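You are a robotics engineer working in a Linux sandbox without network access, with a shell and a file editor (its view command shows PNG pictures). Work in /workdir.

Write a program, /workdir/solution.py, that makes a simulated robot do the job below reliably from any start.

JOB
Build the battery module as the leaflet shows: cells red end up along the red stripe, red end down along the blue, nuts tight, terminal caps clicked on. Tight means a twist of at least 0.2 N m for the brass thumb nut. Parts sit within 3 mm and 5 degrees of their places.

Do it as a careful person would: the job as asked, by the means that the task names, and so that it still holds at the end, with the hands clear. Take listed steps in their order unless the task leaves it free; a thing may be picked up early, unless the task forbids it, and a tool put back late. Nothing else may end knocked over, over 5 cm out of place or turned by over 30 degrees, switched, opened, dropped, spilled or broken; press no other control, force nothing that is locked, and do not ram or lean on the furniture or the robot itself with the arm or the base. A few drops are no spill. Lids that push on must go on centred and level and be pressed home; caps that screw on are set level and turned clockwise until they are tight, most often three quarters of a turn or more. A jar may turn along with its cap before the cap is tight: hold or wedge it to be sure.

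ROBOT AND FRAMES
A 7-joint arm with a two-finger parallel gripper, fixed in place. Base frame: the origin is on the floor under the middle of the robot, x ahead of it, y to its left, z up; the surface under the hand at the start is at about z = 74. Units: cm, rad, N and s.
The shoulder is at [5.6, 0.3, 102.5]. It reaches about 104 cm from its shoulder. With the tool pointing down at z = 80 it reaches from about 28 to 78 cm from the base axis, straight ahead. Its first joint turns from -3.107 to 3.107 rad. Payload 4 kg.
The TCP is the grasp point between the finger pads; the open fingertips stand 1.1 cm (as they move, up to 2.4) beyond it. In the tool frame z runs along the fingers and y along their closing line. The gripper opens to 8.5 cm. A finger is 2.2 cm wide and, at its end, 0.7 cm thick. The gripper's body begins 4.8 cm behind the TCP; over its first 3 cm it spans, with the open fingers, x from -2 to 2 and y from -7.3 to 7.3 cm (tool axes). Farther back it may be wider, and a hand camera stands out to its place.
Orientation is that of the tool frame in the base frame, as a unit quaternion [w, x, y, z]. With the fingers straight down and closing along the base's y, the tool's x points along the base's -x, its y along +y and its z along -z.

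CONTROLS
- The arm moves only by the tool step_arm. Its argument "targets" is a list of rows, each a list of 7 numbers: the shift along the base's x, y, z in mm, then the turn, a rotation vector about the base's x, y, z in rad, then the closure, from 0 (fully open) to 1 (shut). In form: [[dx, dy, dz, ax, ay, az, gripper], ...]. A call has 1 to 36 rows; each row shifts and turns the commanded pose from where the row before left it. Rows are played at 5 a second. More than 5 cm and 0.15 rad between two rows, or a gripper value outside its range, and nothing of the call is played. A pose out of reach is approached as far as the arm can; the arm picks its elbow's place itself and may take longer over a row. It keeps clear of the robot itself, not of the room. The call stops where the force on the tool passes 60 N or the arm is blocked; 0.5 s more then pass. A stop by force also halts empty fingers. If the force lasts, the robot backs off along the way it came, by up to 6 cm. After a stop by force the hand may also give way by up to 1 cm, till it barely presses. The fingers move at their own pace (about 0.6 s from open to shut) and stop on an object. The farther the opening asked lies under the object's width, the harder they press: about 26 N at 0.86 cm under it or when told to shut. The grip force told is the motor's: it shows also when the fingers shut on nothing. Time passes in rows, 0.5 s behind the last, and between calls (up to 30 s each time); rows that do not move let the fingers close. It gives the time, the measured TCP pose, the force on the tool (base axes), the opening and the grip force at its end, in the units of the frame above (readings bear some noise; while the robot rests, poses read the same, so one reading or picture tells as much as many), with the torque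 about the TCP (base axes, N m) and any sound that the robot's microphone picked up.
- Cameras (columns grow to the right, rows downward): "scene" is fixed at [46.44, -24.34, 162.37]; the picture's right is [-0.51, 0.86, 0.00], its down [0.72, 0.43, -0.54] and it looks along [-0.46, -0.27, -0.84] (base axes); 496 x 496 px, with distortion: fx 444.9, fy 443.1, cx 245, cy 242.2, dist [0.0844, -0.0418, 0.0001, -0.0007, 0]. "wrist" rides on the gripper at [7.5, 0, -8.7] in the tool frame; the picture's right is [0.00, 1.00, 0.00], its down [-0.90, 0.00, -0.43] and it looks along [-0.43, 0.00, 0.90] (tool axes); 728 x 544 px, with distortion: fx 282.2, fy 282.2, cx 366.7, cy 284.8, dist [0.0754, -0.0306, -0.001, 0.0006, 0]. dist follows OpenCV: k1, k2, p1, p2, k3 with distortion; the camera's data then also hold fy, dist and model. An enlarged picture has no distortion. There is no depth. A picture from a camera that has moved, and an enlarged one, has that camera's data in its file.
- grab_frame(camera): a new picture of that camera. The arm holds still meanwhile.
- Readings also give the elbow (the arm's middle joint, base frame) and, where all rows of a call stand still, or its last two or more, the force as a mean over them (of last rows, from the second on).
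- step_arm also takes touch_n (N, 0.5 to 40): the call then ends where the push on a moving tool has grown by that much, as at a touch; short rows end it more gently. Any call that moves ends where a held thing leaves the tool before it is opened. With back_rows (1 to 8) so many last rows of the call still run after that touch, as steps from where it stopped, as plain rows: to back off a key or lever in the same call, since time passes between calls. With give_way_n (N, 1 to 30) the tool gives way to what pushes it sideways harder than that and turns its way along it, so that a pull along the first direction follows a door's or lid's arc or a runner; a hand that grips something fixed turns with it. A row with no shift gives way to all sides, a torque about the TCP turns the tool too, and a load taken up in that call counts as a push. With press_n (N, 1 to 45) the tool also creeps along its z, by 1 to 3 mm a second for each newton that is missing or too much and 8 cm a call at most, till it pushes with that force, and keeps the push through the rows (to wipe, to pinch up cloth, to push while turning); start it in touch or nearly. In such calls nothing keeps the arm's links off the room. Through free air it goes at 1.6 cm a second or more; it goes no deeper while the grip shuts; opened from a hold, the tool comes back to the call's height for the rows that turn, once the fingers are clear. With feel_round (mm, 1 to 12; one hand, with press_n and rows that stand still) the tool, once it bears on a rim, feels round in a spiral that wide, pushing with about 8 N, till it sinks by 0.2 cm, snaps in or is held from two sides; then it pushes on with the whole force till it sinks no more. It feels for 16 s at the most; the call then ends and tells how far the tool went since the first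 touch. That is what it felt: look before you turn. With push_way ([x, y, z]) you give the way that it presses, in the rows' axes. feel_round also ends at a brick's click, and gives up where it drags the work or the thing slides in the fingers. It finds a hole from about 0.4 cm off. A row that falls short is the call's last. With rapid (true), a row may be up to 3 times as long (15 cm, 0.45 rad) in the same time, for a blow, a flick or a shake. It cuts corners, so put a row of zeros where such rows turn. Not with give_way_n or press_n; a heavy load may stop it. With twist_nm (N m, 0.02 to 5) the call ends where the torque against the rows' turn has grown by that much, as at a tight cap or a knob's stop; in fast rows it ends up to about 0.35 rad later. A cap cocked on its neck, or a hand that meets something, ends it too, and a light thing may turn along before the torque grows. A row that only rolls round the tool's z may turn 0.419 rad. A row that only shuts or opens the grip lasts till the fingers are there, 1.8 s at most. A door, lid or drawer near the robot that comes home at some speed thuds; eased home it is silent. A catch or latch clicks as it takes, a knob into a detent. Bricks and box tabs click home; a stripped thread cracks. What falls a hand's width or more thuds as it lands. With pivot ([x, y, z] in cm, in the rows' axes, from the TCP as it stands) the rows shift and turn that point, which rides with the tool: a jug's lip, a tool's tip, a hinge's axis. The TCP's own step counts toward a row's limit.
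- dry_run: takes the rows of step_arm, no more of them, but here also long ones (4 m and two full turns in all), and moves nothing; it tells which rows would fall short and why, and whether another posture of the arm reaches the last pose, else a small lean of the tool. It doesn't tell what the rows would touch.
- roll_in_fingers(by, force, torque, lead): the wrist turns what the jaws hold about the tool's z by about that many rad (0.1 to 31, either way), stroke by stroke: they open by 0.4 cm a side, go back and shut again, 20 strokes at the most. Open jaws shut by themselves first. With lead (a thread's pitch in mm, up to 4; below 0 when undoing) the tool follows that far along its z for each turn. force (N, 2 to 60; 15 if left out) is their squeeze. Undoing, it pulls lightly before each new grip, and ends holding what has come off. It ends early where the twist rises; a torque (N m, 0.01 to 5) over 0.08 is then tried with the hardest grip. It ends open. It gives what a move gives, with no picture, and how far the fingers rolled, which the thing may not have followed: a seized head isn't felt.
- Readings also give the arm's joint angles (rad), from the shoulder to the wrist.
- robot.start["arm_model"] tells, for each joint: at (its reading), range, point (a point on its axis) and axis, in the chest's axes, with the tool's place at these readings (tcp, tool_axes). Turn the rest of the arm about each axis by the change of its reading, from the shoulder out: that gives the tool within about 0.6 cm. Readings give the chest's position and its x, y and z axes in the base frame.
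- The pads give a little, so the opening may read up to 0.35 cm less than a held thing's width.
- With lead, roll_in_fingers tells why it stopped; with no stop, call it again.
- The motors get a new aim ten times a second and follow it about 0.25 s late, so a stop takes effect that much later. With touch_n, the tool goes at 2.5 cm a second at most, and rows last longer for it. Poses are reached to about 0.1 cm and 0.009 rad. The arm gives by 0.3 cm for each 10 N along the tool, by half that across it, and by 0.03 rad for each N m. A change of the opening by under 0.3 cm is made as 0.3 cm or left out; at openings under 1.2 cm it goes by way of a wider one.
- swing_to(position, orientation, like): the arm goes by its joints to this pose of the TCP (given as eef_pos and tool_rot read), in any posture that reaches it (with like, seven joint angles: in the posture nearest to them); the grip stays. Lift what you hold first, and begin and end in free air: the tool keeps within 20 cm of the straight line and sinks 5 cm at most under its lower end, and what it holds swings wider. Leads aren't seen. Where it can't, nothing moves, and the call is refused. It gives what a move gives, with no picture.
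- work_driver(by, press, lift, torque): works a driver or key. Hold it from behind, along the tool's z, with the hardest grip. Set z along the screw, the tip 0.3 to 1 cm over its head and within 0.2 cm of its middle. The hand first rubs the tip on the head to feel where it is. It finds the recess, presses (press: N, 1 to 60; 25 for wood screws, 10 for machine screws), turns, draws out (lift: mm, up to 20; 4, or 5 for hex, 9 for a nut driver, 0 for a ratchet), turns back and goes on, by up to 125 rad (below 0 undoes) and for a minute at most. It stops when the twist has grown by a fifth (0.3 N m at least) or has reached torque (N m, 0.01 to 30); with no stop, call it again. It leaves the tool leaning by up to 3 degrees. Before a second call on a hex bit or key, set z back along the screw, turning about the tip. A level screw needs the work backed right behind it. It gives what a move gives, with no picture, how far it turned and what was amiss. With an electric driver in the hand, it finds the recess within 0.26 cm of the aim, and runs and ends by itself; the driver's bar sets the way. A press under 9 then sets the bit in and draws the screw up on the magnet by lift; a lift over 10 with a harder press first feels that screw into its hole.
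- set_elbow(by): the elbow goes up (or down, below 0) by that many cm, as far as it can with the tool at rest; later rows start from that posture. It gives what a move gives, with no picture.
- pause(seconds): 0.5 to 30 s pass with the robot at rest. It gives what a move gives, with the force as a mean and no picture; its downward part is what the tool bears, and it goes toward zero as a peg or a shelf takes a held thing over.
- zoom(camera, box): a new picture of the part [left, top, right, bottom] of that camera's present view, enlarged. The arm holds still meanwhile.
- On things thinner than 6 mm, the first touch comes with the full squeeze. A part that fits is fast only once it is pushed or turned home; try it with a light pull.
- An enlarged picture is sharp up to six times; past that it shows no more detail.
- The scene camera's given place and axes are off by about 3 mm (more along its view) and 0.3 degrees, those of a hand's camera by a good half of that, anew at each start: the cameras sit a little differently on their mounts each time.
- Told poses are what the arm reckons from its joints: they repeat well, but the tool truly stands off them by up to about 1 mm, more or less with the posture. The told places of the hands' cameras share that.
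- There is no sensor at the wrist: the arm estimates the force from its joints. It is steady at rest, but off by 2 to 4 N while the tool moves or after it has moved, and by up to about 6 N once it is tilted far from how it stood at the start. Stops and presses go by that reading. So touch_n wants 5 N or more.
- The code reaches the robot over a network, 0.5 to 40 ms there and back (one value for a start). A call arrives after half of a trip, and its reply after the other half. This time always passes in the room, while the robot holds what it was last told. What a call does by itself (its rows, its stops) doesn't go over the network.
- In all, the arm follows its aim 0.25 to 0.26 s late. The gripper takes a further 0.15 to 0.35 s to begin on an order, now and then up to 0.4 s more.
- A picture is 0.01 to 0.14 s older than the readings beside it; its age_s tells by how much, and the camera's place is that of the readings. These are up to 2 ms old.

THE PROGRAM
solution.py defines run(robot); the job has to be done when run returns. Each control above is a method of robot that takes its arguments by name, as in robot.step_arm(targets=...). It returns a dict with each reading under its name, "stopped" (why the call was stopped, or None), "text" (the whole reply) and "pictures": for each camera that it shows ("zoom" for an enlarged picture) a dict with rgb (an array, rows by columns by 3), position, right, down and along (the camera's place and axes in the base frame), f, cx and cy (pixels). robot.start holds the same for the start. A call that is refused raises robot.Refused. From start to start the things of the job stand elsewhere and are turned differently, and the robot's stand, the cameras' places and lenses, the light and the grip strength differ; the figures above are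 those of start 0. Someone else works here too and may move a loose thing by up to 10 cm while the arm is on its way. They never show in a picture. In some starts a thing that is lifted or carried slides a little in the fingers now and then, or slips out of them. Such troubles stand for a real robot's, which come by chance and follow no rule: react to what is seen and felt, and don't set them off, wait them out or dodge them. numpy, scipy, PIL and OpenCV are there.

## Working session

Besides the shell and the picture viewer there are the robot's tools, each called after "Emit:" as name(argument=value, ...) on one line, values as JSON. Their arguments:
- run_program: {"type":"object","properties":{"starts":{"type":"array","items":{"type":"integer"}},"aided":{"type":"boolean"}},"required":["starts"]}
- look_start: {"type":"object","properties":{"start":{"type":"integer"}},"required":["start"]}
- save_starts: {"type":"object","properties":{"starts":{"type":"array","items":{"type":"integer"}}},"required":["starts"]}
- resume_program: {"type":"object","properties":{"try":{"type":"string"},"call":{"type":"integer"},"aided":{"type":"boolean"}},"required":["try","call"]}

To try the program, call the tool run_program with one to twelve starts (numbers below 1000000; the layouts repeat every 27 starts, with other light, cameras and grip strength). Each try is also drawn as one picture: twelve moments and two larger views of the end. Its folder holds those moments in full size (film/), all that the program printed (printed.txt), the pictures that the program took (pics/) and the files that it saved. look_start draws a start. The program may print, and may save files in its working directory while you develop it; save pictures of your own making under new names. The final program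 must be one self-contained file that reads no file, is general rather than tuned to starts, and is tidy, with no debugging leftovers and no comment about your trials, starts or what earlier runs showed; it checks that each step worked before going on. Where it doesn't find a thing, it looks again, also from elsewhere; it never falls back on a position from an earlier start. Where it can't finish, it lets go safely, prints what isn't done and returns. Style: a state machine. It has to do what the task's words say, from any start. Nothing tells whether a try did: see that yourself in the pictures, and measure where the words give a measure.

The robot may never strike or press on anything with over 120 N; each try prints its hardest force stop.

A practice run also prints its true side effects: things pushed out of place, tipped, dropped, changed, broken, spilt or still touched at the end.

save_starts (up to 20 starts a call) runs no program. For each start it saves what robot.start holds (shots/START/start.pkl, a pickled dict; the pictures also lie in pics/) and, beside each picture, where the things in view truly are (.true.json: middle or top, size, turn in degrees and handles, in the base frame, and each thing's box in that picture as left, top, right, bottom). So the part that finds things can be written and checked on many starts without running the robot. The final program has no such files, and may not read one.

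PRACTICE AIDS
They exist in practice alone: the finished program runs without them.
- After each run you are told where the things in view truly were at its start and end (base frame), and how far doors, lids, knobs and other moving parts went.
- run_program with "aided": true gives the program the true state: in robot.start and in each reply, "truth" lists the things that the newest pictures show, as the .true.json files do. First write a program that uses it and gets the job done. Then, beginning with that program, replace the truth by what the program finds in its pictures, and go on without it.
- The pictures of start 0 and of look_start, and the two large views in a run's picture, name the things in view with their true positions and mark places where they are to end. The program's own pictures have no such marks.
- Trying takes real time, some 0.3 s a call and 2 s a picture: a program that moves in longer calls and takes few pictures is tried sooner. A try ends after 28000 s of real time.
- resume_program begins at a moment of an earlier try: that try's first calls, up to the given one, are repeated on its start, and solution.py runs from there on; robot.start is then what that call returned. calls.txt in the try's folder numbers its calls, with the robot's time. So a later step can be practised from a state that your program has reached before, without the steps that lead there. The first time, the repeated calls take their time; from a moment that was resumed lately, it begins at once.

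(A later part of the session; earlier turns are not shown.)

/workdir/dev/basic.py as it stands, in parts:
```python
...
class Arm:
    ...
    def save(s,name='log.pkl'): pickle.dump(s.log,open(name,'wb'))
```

View /workdir/out/a.png

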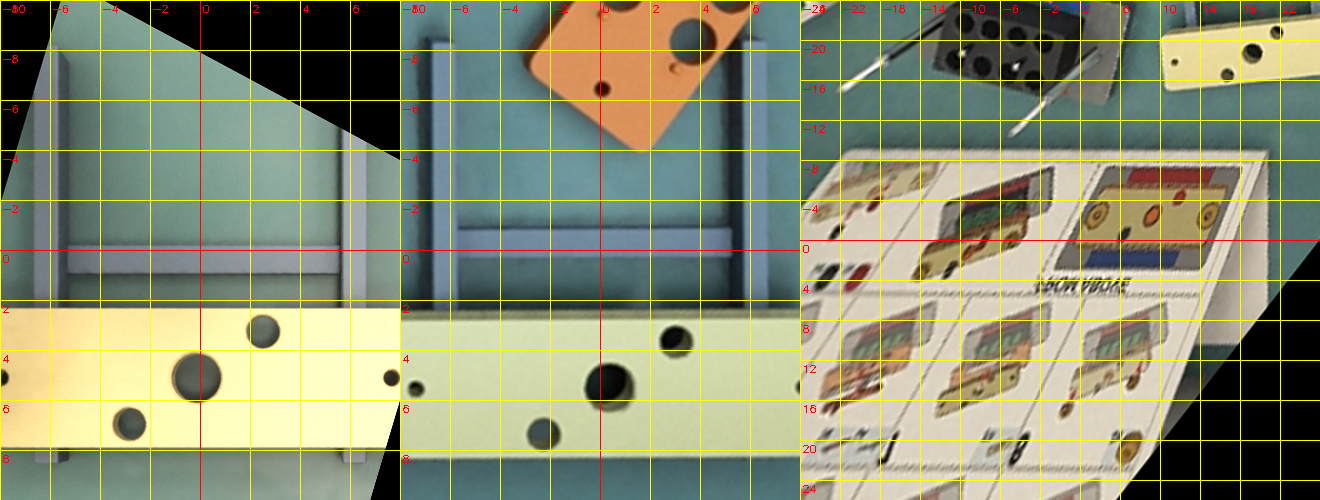

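```bash
cd /workdir; ls; ls runs dev tools shots out | head -150; cat dev/basic.py
```

```text
dev
out
pics
runs
shots
solution.py
start0
tools
dev:
basic.py
geofit.py

out:
a.png
b.png
c0_00.png
c0_01.png
c0_02.png
c0_03.png
c0_04.png
c0_05.png
c0_06.png
c0_07.png
c0_08.png
c0_09.png
c0_10.png
c0_11.png
c0_12.png
c0_13.png
c0_14.png
c0_15.png
c0_16.png
c0_17.png
c0_18.png
c10_00.png
c10_01.png
c10_02.png
c10_03.png
c10_04.png
c10_05.png
c10_06.png
c10_07.png
c10_08.png
c10_09.png
c10_10.png
c10_11.png
c10_12.png
c10_13.png
c10_14.png
c10_15.png
c2_00.png
c2_01.png
c2_02.png
c2_03.png
c2_04.png
c2_05.png
c2_06.png
c2_07.png
c2_08.png
c2_09.png
c2_10.png
c2_11.png
c2_12.png
c2_13.png
c2_14.png
c2_15.png
c3_00.png
c3_01.png
c3_02.png
c3_03.png
c3_04.png
c3_05.png
c3_06.png
c3_07.png
c3_08.png
c3_09.png
c3_10.png
c3_11.png
c3_12.png
c3_13.png
c3_14.png
c3_15.png
c7_00.png
c7_01.png
c7_02.png
c7_03.png
c7_04.png
c7_05.png
c7_06.png
c7_07.png
c7_08.png
c7_09.png
c7_10.png
c7_11.png
c7_12.png
c7_13.png
c7_14.png
c7_15.png
c9_00.png
c9_01.png
c9_02.png
c9_03.png
c9_04.png
c9_05.png
c9_06.png
c9_07.png
c9_08.png
c9_09.png
c9_10.png
c9_11.png
c9_12.png
c9_13.png
c9_14.png
c9_15.png
g00.png
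g01.png
g02.png
g03.png
g04.png
g05.png
g06.png
g07.png
g08.png
g09.png
g10.png
g11.png
g12.png
g13.png
g14.png
g15.png
g16.png
g17.png
g18.png
g19.png
g20.png
g21.png
g22.png
g23.png
g24.png
g25.png
g26.png
g27.png
g28.png
g29.png
geo.pkl
s00.png
s01.png
s02.png
s03.png
s04.png
s05.png
s06.png
s07.png
s08.png
s09.png
s10.png
s11.png
s12.png
import numpy as np, time, pickle
from scipy.spatial.transform import Rotation as Rot
def quat2R(q): return Rot.from_quat([q[1],q[2],q[3],q[0]]).as_matrix()
def down(yaw, tilt=0.0):
    """tool x (camera side) at azimuth yaw; tilt>0 lifts camera side"""
    x=np.array([np.cos(yaw),np.sin(yaw),0.]); z=np.array([0,0,-1.]); y=np.cross(z,x)
    x,z = x*np.cos(tilt)-z*np.sin(tilt), z*np.cos(tilt)+x*np.sin(tilt)
    return np.column_stack([x,y,z])
class Arm:
    def __init__(s, robot):
        s.r=robot; s.last=robot.start; s.g=0.0; s.log=[]
    @property
    def p(s): return np.array(s.last['eef_pos'],float)
    @property
    def R(s): return quat2R(s.last['tool_rot'])
    def step(s, rows, **k):
        t=time.time()
        s.last=s.r.step_arm(targets=[[float(v) for v in r] for r in rows], **k)
        l=s.last
        print(f"[{s.r._n}] rows {len(rows)} t={l['time_s']} p={l['eef_pos']} q={l['tool_rot']} F={l['ft_force']} w={l['grip_width']} ff={l['finger_force']} stop={l['stopped']} j={l['joint angles']} real={time.time()-t:.1f} pics={list(l.get('pictures',{}))}")
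        return s.last
    def goto(s,p,R=None,g=None,v=4.0,w=0.14,hold=0,**k):
        if g is not None: s.g=g
        d=np.array(p,float)-s.p
        rv=np.zeros(3) if R is None else Rot.from_matrix(R@s.R.T).as_rotvec()
        n=max(1,int(np.ceil(max(np.linalg.norm(d)/v,np.linalg.norm(rv)/w))))
        rows=[[*(d*10/n),*(rv/n),s.g]]*n+[[0]*6+[s.g]]*hold
        while rows:
            s.step(rows[:36],**k); rows=rows[36:]
        return s.last
    def pic(s,box=None,cam='wrist',tag=''):
        t=time.time()
        r=s.r.grab_frame(camera=cam) if box is None else s.r.zoom(camera=cam,box=[int(b) for b in box])
        P=r['pictures'][cam if box is None else 'zoom']
        s.log.append(dict(tag=tag,pic=P,p=s.p,R=s.R,w=s.last['grip_width'],truth=r.get('truth'),q=s.last['joint angles']))
        print('pic',s.r._n,tag,P['rgb'].shape,P['f'],P['cx'],P['cy'],P['position'],round(time.time()-t,1), [k for k in r if k!='pictures'])
        return P
    def save(s,name='log.pkl'): pickle.dump(s.log,open(name,'wb'))
```

```bash
cd /workdir; cat dev/geofit.py; cat solution.py
```

```text
import numpy as np, cv2, pickle, sys
from scipy.spatial.transform import Rotation as Rot
from scipy.optimize import least_squares
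from scipy.ndimage import map_coordinates
def circ(x,y,z,r,n=24):
    a=np.arange(n)*2*np.pi/n
    return np.c_[x+r*np.cos(a),y+r*np.sin(a),np.full(n,z)], np.c_[-np.sin(a),np.cos(a),0*a]
def rect(x,y,z,L,W,m=0.7,nl=20,nw=8):
    P=[];T=[]
    for s in (1,-1):
        for u in np.linspace(-1,1,nl): P.append([x+u*(L/2-m),y+s*W/2,z]);T.append([1,0,0])
        for u in np.linspace(-1,1,nw): P.append([x+s*L/2,y+u*(W/2-m),z]);T.append([0,1,0])
    return np.array(P),np.array(T,float)
def cat(l): return np.vstack([a for a,b in l]),np.vstack([b for a,b in l])
def cam(l,c):
    p=l['pic']; Rc=np.array([p['right'],p['down'],p['along']]).T
    u,_,vt=np.linalg.svd(Rc); Rc=u@vt
    return np.array(p['position'])+Rc@c[:3], Rc@Rot.from_rotvec(c[3:]).as_matrix(), p['f'],p['cx'],p['cy']
def proj(C,P):
    q=(P-C[0])@C[1]; return np.c_[C[2]*q[:,0]/q[:,2]+C[3],C[2]*q[:,1]/q[:,2]+C[4]]
def world(M,d):
    P,T=M; R=Rot.from_euler('z',d['yaw'],degrees=True).as_matrix()
    return P@R.T+[d['x'],d['y'],74],T@R.T
def search(img,uv,n,rad):
    s=np.arange(-rad-1,rad+1.01,0.5)
    X=uv[:,None,:]+s[None,:,None]*n[:,None,:]
    v=np.stack([map_coordinates(img[...,c],[X[...,1],X[...,0]],order=1,mode='nearest') for c in range(3)],-1)
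    g=np.linalg.norm(v[:,2:]-v[:,:-2],axis=-1); s=s[1:-1]
    k=np.clip(np.argmax(g*np.exp(-0.5*(s/(rad*0.8))**2),1),1,len(s)-2); i=np.arange(len(k))
    a,b,c=g[i,k-1],g[i,k],g[i,k+1]
    off=np.clip(0.5*(a-c)/np.minimum(a-2*b+c,-1e-6),-1,1)*0.5
    ok=(b>0.015)&(b>=a)&(b>=c)&(uv[:,0]>3)&(uv[:,1]>3)&(uv[:,0]<img.shape[1]-4)&(uv[:,1]<img.shape[0]-4)
    return uv+(s[k]+off)[:,None]*n, ok
def fit(jobs,c0,freecam,rads=(10,7,5,3,2,2)):
    # jobs: list of (views, modelfn, dict, freekeys)
    c=np.array(c0,float)
    imgs={id(l):cv2.GaussianBlur(np.sqrt(l['pic']['rgb'].astype(np.float32)/255),(0,0),0.8) for j in jobs for l in j[0]}
    for it,rad in enumerate(rads):
        obs=[]
        for views,fn,d,free in jobs:
            P,T=world(fn(d),d)
            for l in views:
                C=cam(l,c); uv=proj(C,P); t=proj(C,P+0.01*T)-uv; n=np.c_[-t[:,1],t[:,0]]; n/=np.linalg.norm(n,axis=1)[:,None]
                obs.append((*search(imgs[id(l)],uv,n,rad),n))
        keys=[(j,k) for j,job in enumerate(jobs) for k in ['x','y','yaw']+(job[3] if it>0 else [])]
        x0=np.array([jobs[j][2][k] for j,k in keys]+(list(c) if freecam else []))
        def res(x):
            for (j,k),v in zip(keys,x): jobs[j][2][k]=v
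            cc=x[len(keys):] if freecam else c
            r=[];i=0
            for views,fn,d,free in jobs:
                P,T=world(fn(d),d)
                for l in views:
                    q,ok,n=obs[i];i+=1
                    r.append((((proj(cam(l,cc),P)-q)*n).sum(1))[ok])
            r.append((x-x0)*0.05)
            return np.concatenate(r)
        s=least_squares(res,x0,loss='cauchy',f_scale=max(0.6,rad/4),max_nfev=25); r=res(s.x)
        if freecam: c=s.x[len(keys):]
    print('median res',np.median(abs(r)),'cam',np.round(c,4))
    for j in jobs: print({k:round(float(v),3) for k,v in j[2].items()})
    return c
def draw(l,fn,d,c):
    im=l['pic']['rgb'].copy(); P,T=world(fn(d),d)
    for u,v in proj(cam(l,c),P): cv2.circle(im,(int(round(u*16)),int(round(v*16))),14,(0,255,255),-1,cv2.LINE_AA,4)
    return im
def frame(d):
    return cat([rect(0,0,d['z'],d['L'],d['W'])]+[circ(i*d['p'],s*d['row'],d['z'],d['r']) for i in(-1.5,-.5,.5,1.5) for s in(1,-1)]+[circ(s*d['post'],0,d['z'],d['rp']) for s in(1,-1)]+[circ(0,0,d['zk'],d['rk'])]+[circ(a*d['peg'],s*d['row'],d['zpeg'],d['rpeg'],12) for a in(1,-1) for s in(1,-1)])
def clamp(d):
    return cat([rect(0,0,d['z'],d['L'],d['W']),circ(0,0,d['z'],d['rc'])]+[circ(s*d['post'],0,d['z'],d['rp']) for s in(1,-1)]+[circ(s*d['tx'],-s*d['ty'],d['z'],d['rt']) for s in(1,-1)])
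def bar(d):
    return cat([rect(0,0,d['z'],d['L'],d['W'],0.4,20,4)]+[circ(s*d['hx'],0,d['z'],d['rh']) for s in(1,-1)]+[circ(d['tx'],0,d['zb'],d['rb']),circ(d['tx'],0,d['zt'],d['rt'])])
def cool(d):
    return cat([rect(0,0,d['z'],d['L'],d['W'],0.3,20,4)]+[circ(s*d['hx'],0,d['z'],d['rh']) for s in(1,-1)]+[circ(s*d['hx'],0,d['z2'],d['r2']) for s in(1,-1)])
def base(d):
    return cat([rect(0,0,d['z'],d['L'],d['W'],1.0),rect(0,0,d['zb'],d['Lb'],d['Wb'],0.6)]+[rect(0,s*d['sy'],d['z'],d['Ls'],d['Ws'],0.1,12,3) for s in (1,-1)]+[circ(i*d['p'],s*d['row'],d['zb'],d['r']) for i in(-1.5,-.5,.5,1.5) for s in(1,-1)]+[circ(s*d['pin'],0,d['zpin'],d['rpin']) for s in(1,-1)]+[circ(s*d['post'],0,d['zs'],d['rs']) for s in(1,-1)]+[circ(s*d['post'],0,d['zt'],d['rt']) for s in(1,-1)])
import numpy as np, time, pickle
from scipy.spatial.transform import Rotation as Rot
def quat2R(q): return Rot.from_quat([q[1],q[2],q[3],q[0]]).as_matrix()
def down(yaw, tilt=0.0):
    """tool x (camera side) at azimuth yaw; tilt>0 lifts camera side"""
    x=np.array([np.cos(yaw),np.sin(yaw),0.]); z=np.array([0,0,-1.]); y=np.cross(z,x)
    x,z = x*np.cos(tilt)-z*np.sin(tilt), z*np.cos(tilt)+x*np.sin(tilt)
    return np.column_stack([x,y,z])
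class Arm:
    def __init__(s, robot):
        s.r=robot; s.last=robot.start; s.g=0.0; s.log=[]
    @property
    def p(s): return np.array(s.last['eef_pos'],float)
    @property
    def R(s): return quat2R(s.last['tool_rot'])
    def step(s, rows, **k):
        t=time.time()
        s.last=s.r.step_arm(targets=[[float(v) for v in r] for r in rows], **k)
        l=s.last
        print(f"[{s.r._n}] t={l['time_s']} stop={l['stopped']} real={time.time()-t:.1f}")
        return s.last
    def goto(s,p,R=None,g=None,v=4.0,w=0.14,hold=0,**k):
        if g is not None: s.g=g
        d=np.array(p,float)-s.p
        rv=np.zeros(3) if R is None else Rot.from_matrix(R@s.R.T).as_rotvec()
        n=max(1,int(np.ceil(max(np.linalg.norm(d)/v,np.linalg.norm(rv)/w))))
        rows=[[*(d*10/n),*(rv/n),s.g]]*n+[[0]*6+[s.g]]*hold
        while rows:
            s.step(rows[:36],**k); rows=rows[36:]
        return s.last
    def pic(s,box=None,cam='wrist',tag=''):
        t=time.time()
        r=s.r.grab_frame(camera=cam) if box is None else s.r.zoom(camera=cam,box=[int(b) for b in box])
        P=r['pictures'][cam if box is None else 'zoom']
        s.log.append(dict(tag=tag,pic=P,p=s.p,R=s.R,w=s.last['grip_width'],truth=r.get('truth'),q=s.last['joint angles']))
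        pass
        return P
    def save(s,name='log.pkl'): pickle.dump(s.log,open(name,'wb'))
def run(robot):
    a=Arm(robot)
    T=robot.start['truth']
    S=robot.start['pictures']['scene']
    c=S['position']+S['along']*(74-S['position'][2])/S['along'][2]
    az=np.arctan2(c[1],c[0]-6)
    def q(R):
        x=Rot.from_matrix(R).as_quat(); return [x[3],*x[:3]]
    def polar(r,az,z): return np.array([6+r*np.cos(az),r*np.sin(az),z])
    a.log.append(dict(tag='scene0',pic=S,p=a.p,R=a.R,w=8.5,truth=T))
    a.last=robot.swing_to(position=list(polar(44,az-0.35,108)),orientation=q(down(az-0.35,0.45)),like=[az-0.35,0.1,0,1.4,0,1.9,0])
    print(a.last['joint angles'],a.p,a.last['time_s'])
    for k,d in enumerate((-0.35,0.35)):
        if k: a.goto(polar(44,az+d,108),down(az+d,0.45))
        a.pic(tag='sv')
        a.pic([140,0,588,335],tag='svz')
    a.pic(cam='scene',tag='scene')
    seen={}
    for l in a.log:
        for t in l['truth']: seen[(t['name'],*t['centre'])]=t
    def box(c,half):
        R=a.R; cam=a.p+R@np.array([7.5,0,-8.7]); q=R.T@(np.array(c)-cam)
        x=q[1]; y=q@np.array([-.9026,0,-.4306]); z=q@np.array([-.4306,0,.9026])
        u=366.7+282.2*x/z; v=284.8+282.2*y/z; h=max(61,282.2*half/z)
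        return [max(0,u-h),max(0,v-h*.75),min(728,u+h),min(544,v+h*.75)]
    rng=np.random.default_rng(int(abs(a.p[0]*100)))
    cells=[t for t in seen.values() if 'round' in t['name']]
    todo=[t for t in seen.values() if 'round' not in t['name'] and 'leaflet' not in t['name']]+[cells[0],cells[3]]
    todo.sort(key=lambda t:-np.arctan2(t['centre'][1],t['centre'][0]-6))
    for t in todo:
        c=np.array(t['centre']); az=np.arctan2(c[1],c[0]-6); r=np.hypot(c[0]-6,c[1])
        tilt=np.clip((r-64)/45,0,0.6); yaw=az+(rng.uniform(-1.5,1.5) if tilt==0 else rng.uniform(-.3,.3))
        R=down(yaw,tilt); d=np.clip(t['size'][0]*0.7+8,13,19)
        p=c-R@np.array([1.5,0,d])
        a.goto(p,R,g=0.5,v=5,w=0.149)
        a.pic(box(c,max(9,t['size'][0]*0.8)),tag=t['name'])
    a.log[0]['all']=list(seen.values())
    if robot.start['eef_pos'][0]<-19:
        al=S['along']; yaw=np.arctan2(-al[1],-al[0]); 
        p=S['position']+al*62
        R=down(yaw,0.0)
        a.goto([p[0],p[1],p[2]-3],R,g=0.0)
        for g in (0.0,0.75):
            a.goto(a.p,g=g,hold=3)
            a.pic([150,100,350,300],cam='scene',tag='grip')
        a.goto(a.p,down(yaw-np.pi/2))
        a.pic([120,60,380,320],cam='scene',tag='grip')
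    a.save()
```

View /workdir/start0/pics/000_scene.png

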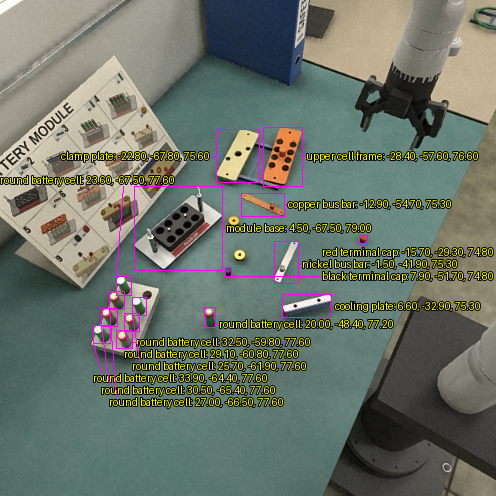

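```bash
cd /workdir; ls runs runs/008_start0 runs/008_start0/pics shots/0 shots/0/pics; cat shots/0/pics/*scene*.true.json | head -60; cat tools/mont.py
```

```text
runs:
002_start0
004_start12
005_start12
006_start12
007_start12
007_start39
008_start0
008_start10
008_start2
008_start3
008_start7
008_start9

runs/008_start0:
calls.txt
film
film.png
log.pkl
pics
printed.txt
solution.py

runs/008_start0/pics:
000_scene.json
000_scene.png
000_wrist.json
000_wrist.png
002_wrist.json
002_wrist.png
003_zoom.json
003_zoom.png
006_wrist.json
006_wrist.png
007_zoom.json
007_zoom.png
008_scene.json
008_scene.png
010_zoom.json
010_zoom.png
012_zoom.json
012_zoom.png
015_zoom.json
015_zoom.png
017_zoom.json
017_zoom.png
020_zoom.json
020_zoom.png
022_zoom.json
022_zoom.png
025_zoom.json
025_zoom.png
027_zoom.json
027_zoom.png
029_zoom.json
029_zoom.png
032_zoom.json
032_zoom.png
036_zoom.json
036_zoom.png
038_zoom.json
038_zoom.png
040_zoom.json
040_zoom.png

shots/0:
pics
start.pkl

shots/0/pics:
000_scene.json
000_scene.png
000_scene.true.json
000_wrist.json
000_wrist.png
000_wrist.true.json
{"time_s": 0.0, "things": [{"name": "module base", "centre": [4.5, -67.5, 79.0], "size": [19.6, 10.0, 10.0], "yaw": 171.0, "tilt": 0, "foot_top_z": [74.0, 84.0], "box": [134, 186, 222, 270]}, {"name": "cooling plate", "centre": [6.6, -32.9, 75.3], "size": [10.4, 1.6, 2.6], "yaw": 136.0, "tilt": 0, "foot_top_z": [74.0, 76.6], "box": [282, 294, 331, 317]}, {"name": "upper cell frame", "centre": [-28.4, -57.6, 76.6], "size": [17.6, 6.0, 3.2], "yaw": 14.0, "tilt": 6, "foot_top_z": [74.0, 79.2], "box": [263, 127, 302, 186]}, {"name": "clamp plate", "centre": [-22.8, -67.8, 75.6], "size": [17.6, 5.4, 0.8], "yaw": -170.0, "tilt": 0, "foot_top_z": [75.2, 76.0], "box": [216, 129, 259, 182]}, {"name":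 "round battery cell", "centre": [32.5, -59.8, 77.6], "size": [1.8, 1.8, 6.5], "yaw": -163.0, "tilt": 0, "foot_top_z": [74.4, 80.9], "box": [116, 330, 132, 348]}, {"name": "round battery cell", "centre": [29.1, -60.8, 77.6], "size": [1.8, 1.8, 6.5], "yaw": -163.0, "tilt": 0, "foot_top_z": [74.4, 80.9], "box": [124, 313, 139, 331]}, {"name": "round battery cell", "centre": [25.7, -61.9, 77.6], "size": [1.8, 1.8, 6.5], "yaw": -163.0, "tilt": 180, "foot_top_z": [74.4, 80.9], "box": [132, 297, 146, 315]}, {"name": "round battery cell", "centre": [20.0, -48.4, 77.2], "size": [1.8, 1.8, 6.5], "yaw": -67.0, "tilt": 0, "foot_top_z": [74.0, 80.5], "box": [204, 307, 215, 327]}, {"name": "round battery cell", "centre": [33.9, -64.4, 77.6], "size": [1.8, 1.8, 6.5], "yaw": -163.0, "tilt": 180, "foot_top_z": [74.4, 80.9], "box": [93, 325, 110, 343]}, {"name": "round battery cell", "centre": [30.5, -65.4, 77.6], "size": [1.8, 1.8, 6.5], "yaw": -163.0, "tilt": 0, "foot_top_z": [74.4, 80.9], "box": [101, 308, 117, 326]}, {"name": "round battery cell", "centre": [27.0, -66.5, 77.6], "size": [1.8, 1.8, 6.5], "yaw": -163.0, "tilt": 0, "foot_top_z": [74.4, 80.9], "box": [109, 291, 124, 309]}, {"name": "round battery cell", "centre": [23.6, -67.5, 77.6], "size": [1.8, 1.8, 6.5], "yaw": -163.0, "tilt": 180, "foot_top_z": [74.4, 80.9], "box": [116, 276, 131, 295]}, {"name": "nickel bus bar", "centre": [-1.5, -41.9, 75.3], "size": [11.6, 1.6, 2.6], "yaw": 6.0, "tilt": 0, "foot_top_z": [74.0, 76.6], "box": [274, 241, 298, 283]}, {"name": "copper bus bar", "centre": [-12.9, -54.7, 75.3], "size": [11.6, 1.6, 2.6], "yaw": -89.0, "tilt": 0, "foot_top_z": [74.0, 76.6], "box": [241, 193, 284, 216]}, {"name": "red terminal cap", "centre": [-15.7, -29.3, 74.8], "size": [1.5, 1.5, 1.5], "yaw": 151.0, "tilt":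 0, "foot_top_z": [74.0, 75.5], "box": [359, 235, 367, 243]}, {"name": "black terminal cap", "centre": [7.9, -51.7, 74.8], "size": [1.5, 1.5, 1.5], "yaw": 145.0, "tilt": 0, "foot_top_z": [74.0, 75.5], "box": [225, 267, 231, 276]}]}import sys
from PIL import Image
# usage: mont.py out cols scale files...
out, cols, scale = sys.argv[1], int(sys.argv[2]), float(sys.argv[3])
ims=[Image.open(f).convert('RGB') for f in sys.argv[4:]]
ims=[i.resize((int(i.width*scale),int(i.height*scale)),Image.LANCZOS) for i in ims]
w=max(i.width for i in ims);h=max(i.height for i in ims)
rows=(len(ims)+cols-1)//cols
M=Image.new('RGB',(w*cols,h*rows))
for k,i in enumerate(ims): M.paste(i,((k%cols)*w,(k//cols)*h))
M.save(out)
```

```bash
cd /workdir; python tools/mont.py out/a.png 2 1 runs/008_start{0,10,7}/pics/00{2,6}_wrist.png 2>&1 || ls runs/008_start10/pics runs/008_start7/pics
```

```text
Traceback (most recent call last):
  File "/workdir/tools/mont.py", line 5, in <module>
    ims=[Image.open(f).convert('RGB') for f in sys.argv[4:]]
         ~~~~~~~~~~^^^
FileNotFoundError: [Errno 2] No such file or directory: 'runs/008_start10/pics/002_wrist.png'
runs/008_start10/pics:
000_scene.json
000_scene.png
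000_wrist.json
000_wrist.png
003_wrist.json
003_wrist.png
004_zoom.json
004_zoom.png
006_wrist.json
006_wrist.png
007_zoom.json
007_zoom.png
008_scene.json
008_scene.png
010_zoom.json
010_zoom.png
012_zoom.json
012_zoom.png
015_zoom.json
015_zoom.png
017_zoom.json
017_zoom.png
020_zoom.json
020_zoom.png
022_zoom.json
022_zoom.png
025_zoom.json
025_zoom.png
027_zoom.json
027_zoom.png
029_zoom.json
029_zoom.png
032_zoom.json
032_zoom.png

runs/008_start7/pics:
000_scene.json
000_scene.png
000_wrist.json
000_wrist.png
003_wrist.json
003_wrist.png
004_zoom.json
004_zoom.png
006_wrist.json
006_wrist.png
007_zoom.json
007_zoom.png
008_scene.json
008_scene.png
010_zoom.json
010_zoom.png
012_zoom.json
012_zoom.png
015_zoom.json
015_zoom.png
017_zoom.json
017_zoom.png
020_zoom.json
020_zoom.png
022_zoom.json
022_zoom.png
024_zoom.json
024_zoom.png
027_zoom.json
027_zoom.png
029_zoom.json
029_zoom.png
031_zoom.json
031_zoom.png
```

View /workdir/out/a.png

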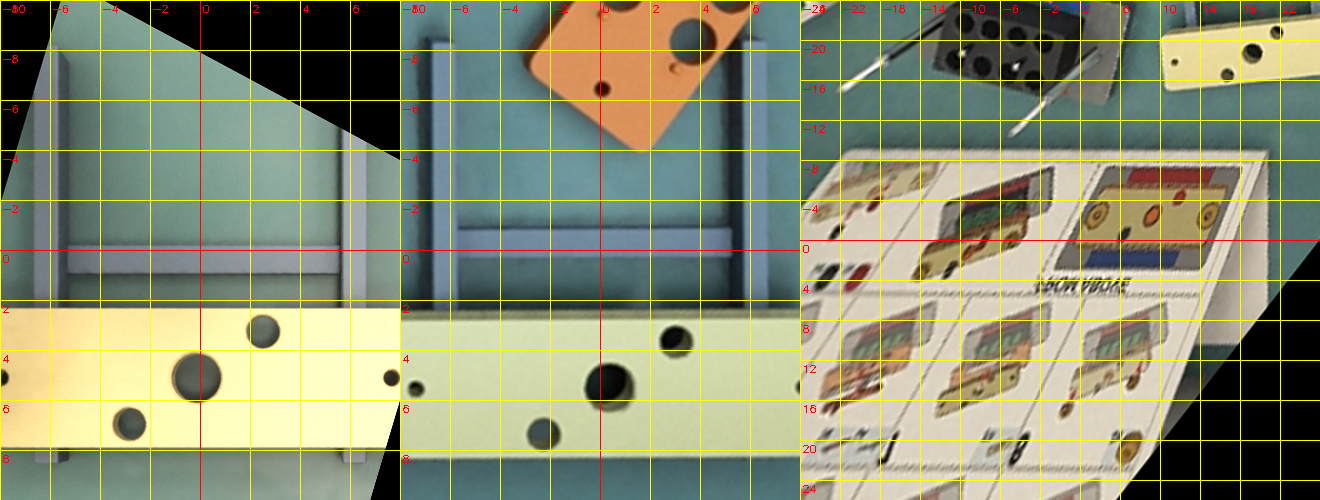

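```bash
cd /workdir; python tools/mont.py out/a.png 2 1 runs/008_start0/pics/00{2,6}_wrist.png runs/008_start{10,7}/pics/00{3,6}_wrist.png
```

```text
(no output)
```

View /workdir/out/a.png

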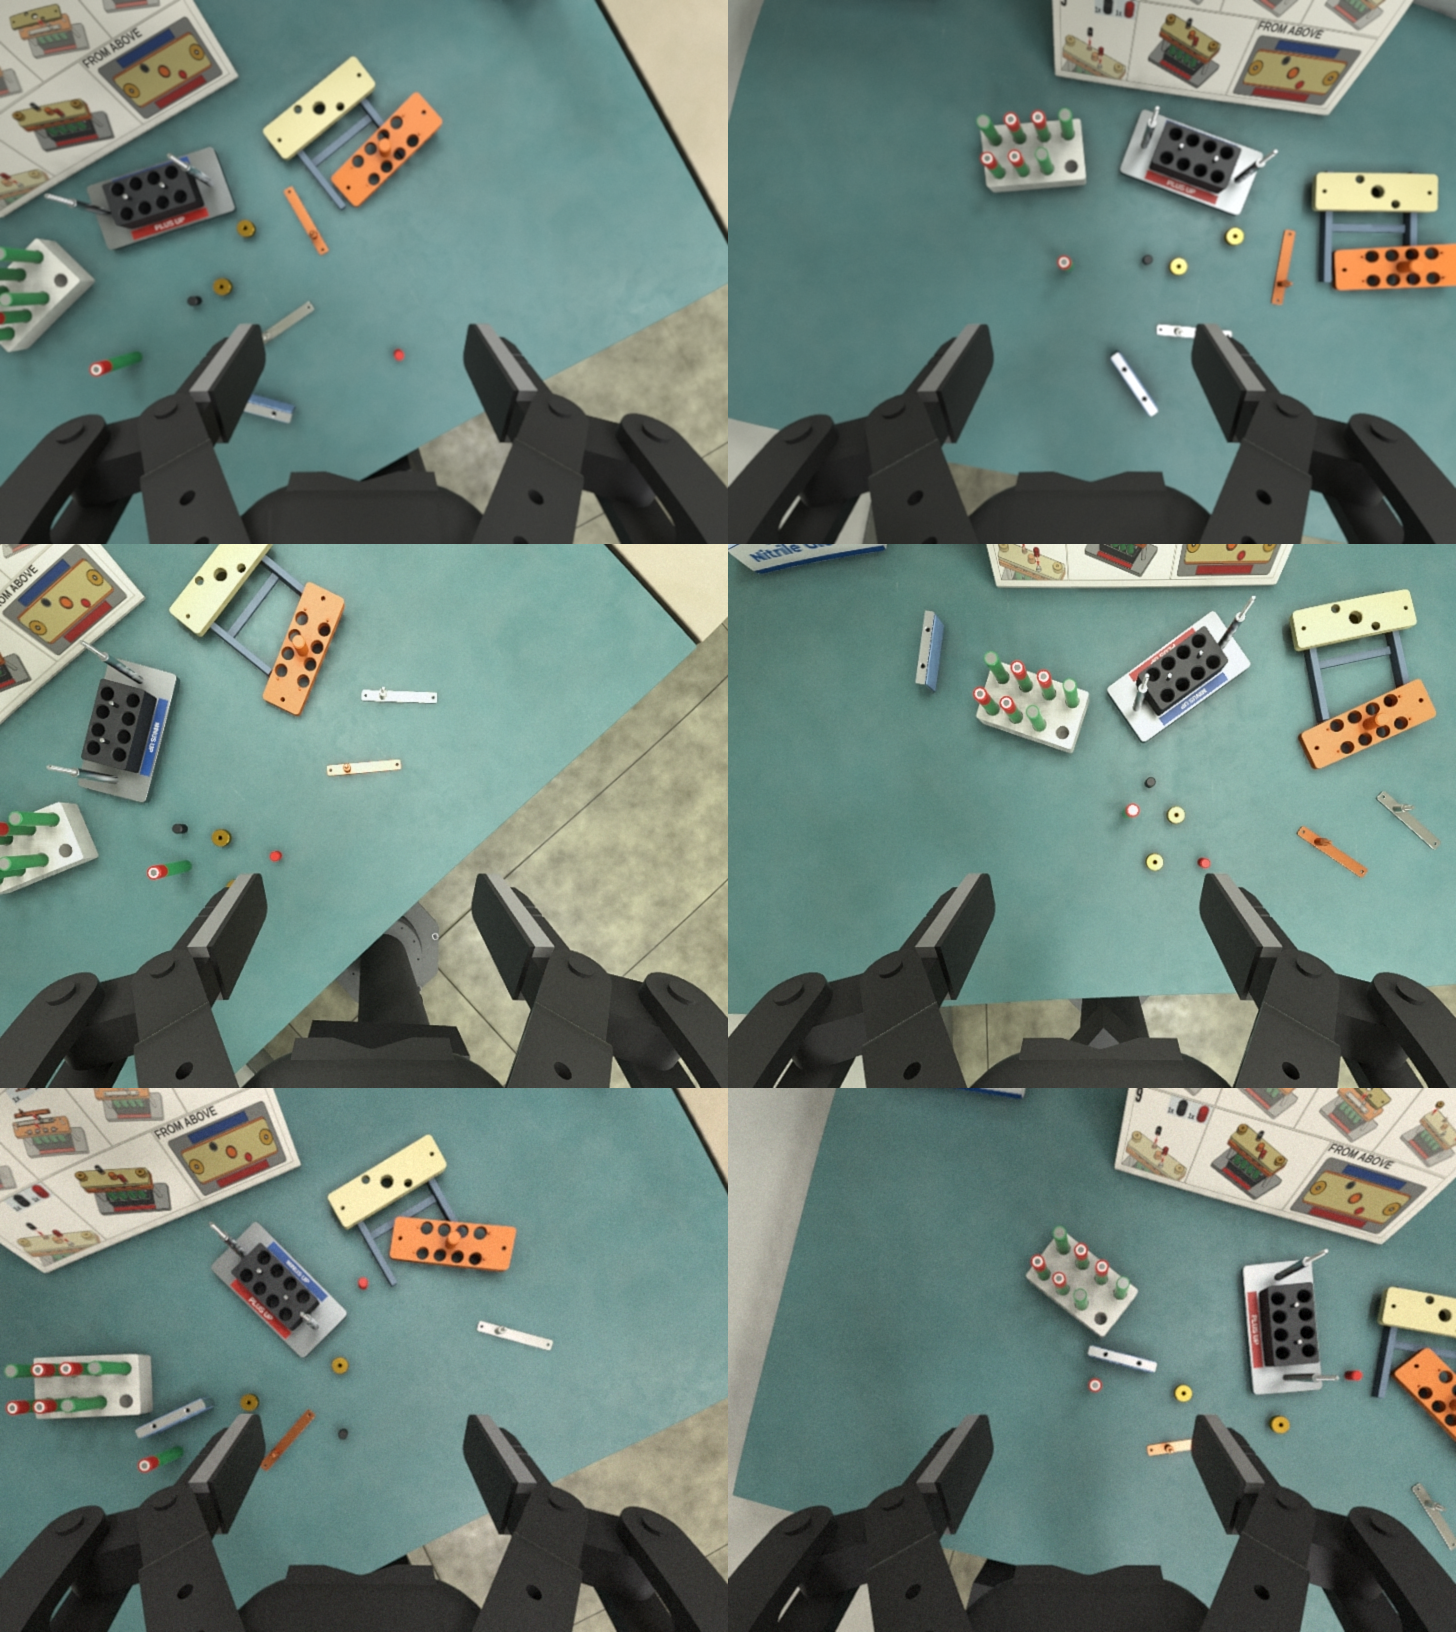

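```bash
cd /workdir; python - <<'E'
import pickle
from PIL import Image
L=pickle.load(open('runs/008_start3/log.pkl','rb'))
print([(i,l['tag']) for i,l in enumerate(L)])
for i,l in enumerate(L[6:]): Image.fromarray(l['pic']['rgb']).save(f'out/k{i:02d}.png')
print(L[1]['pic'].keys(), L[0]['pic'].keys(), L[6]['pic'].keys())
L=pickle.load(open('runs/006_start12/log.pkl','rb'));print([(i,l['tag']) for i,l in enumerate(L)])
L=pickle.load(open('runs/005_start12/log.pkl','rb'));print([(i,l['tag']) for i,l in enumerate(L)])
E
python tools/mont.py out/a.png 3 0.7 out/k0[0-9].png; rm out/c*_*.png out/g[0-9]*.png out/s[0-9]*.png
```

```text
[(0, 'scene0'), (1, 'sv'), (2, 'svz'), (3, 'sv'), (4, 'svz'), (5, 'scene'), (6, 'round battery cell'), (7, 'round battery cell'), (8, 'cooling plate'), (9, 'module base'), (10, 'black terminal cap'), (11, 'red terminal cap'), (12, 'nickel bus bar'), (13, 'copper bus bar'), (14, 'clamp plate'), (15, 'upper cell frame')]
dict_keys(['position', 'right', 'down', 'along', 'f', 'cx', 'cy', 'fy', 'dist', 'model', 'age_s', 'rgb']) dict_keys(['position', 'right', 'down', 'along', 'f', 'cx', 'cy', 'fy', 'dist', 'model', 'age_s', 'rgb']) dict_keys(['position', 'right', 'down', 'along', 'f', 'cx', 'cy', 'age_s', 'rgb'])
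[(0, 'nut'), (1, 'nut'), (2, 'cell'), (3, 'cap'), (4, 'cap'), (5, 'ni'), (6, 'ni'), (7, 'frame'), (8, 'post'), (9, 'pin'), (10, 'base'), (11, 'base'), (12, 'base'), (13, 'base'), (14, 'base'), (15, 'tray')]
[(0, 'grip0.4'), (1, 'grip0.8'), (2, 'grip1.0'), (3, 'base'), (4, 'base'), (5, 'base'), (6, 'cool'), (7, 'cool'), (8, 'cool'), (9, 'frame'), (10, 'frame'), (11, 'frame'), (12, 'clamp'), (13, 'clamp'), (14, 'clamp'), (15, 'tray'), (16, 'tray'), (17, 'tray'), (18, 'ni'), (19, 'ni'), (20, 'ni'), (21, 'cu'), (22, 'cu'), (23, 'cu'), (24, 'caps'), (25, 'caps'), (26, 'caps'), (27, 'nuts'), (28, 'nuts'), (29, 'nuts')]
```

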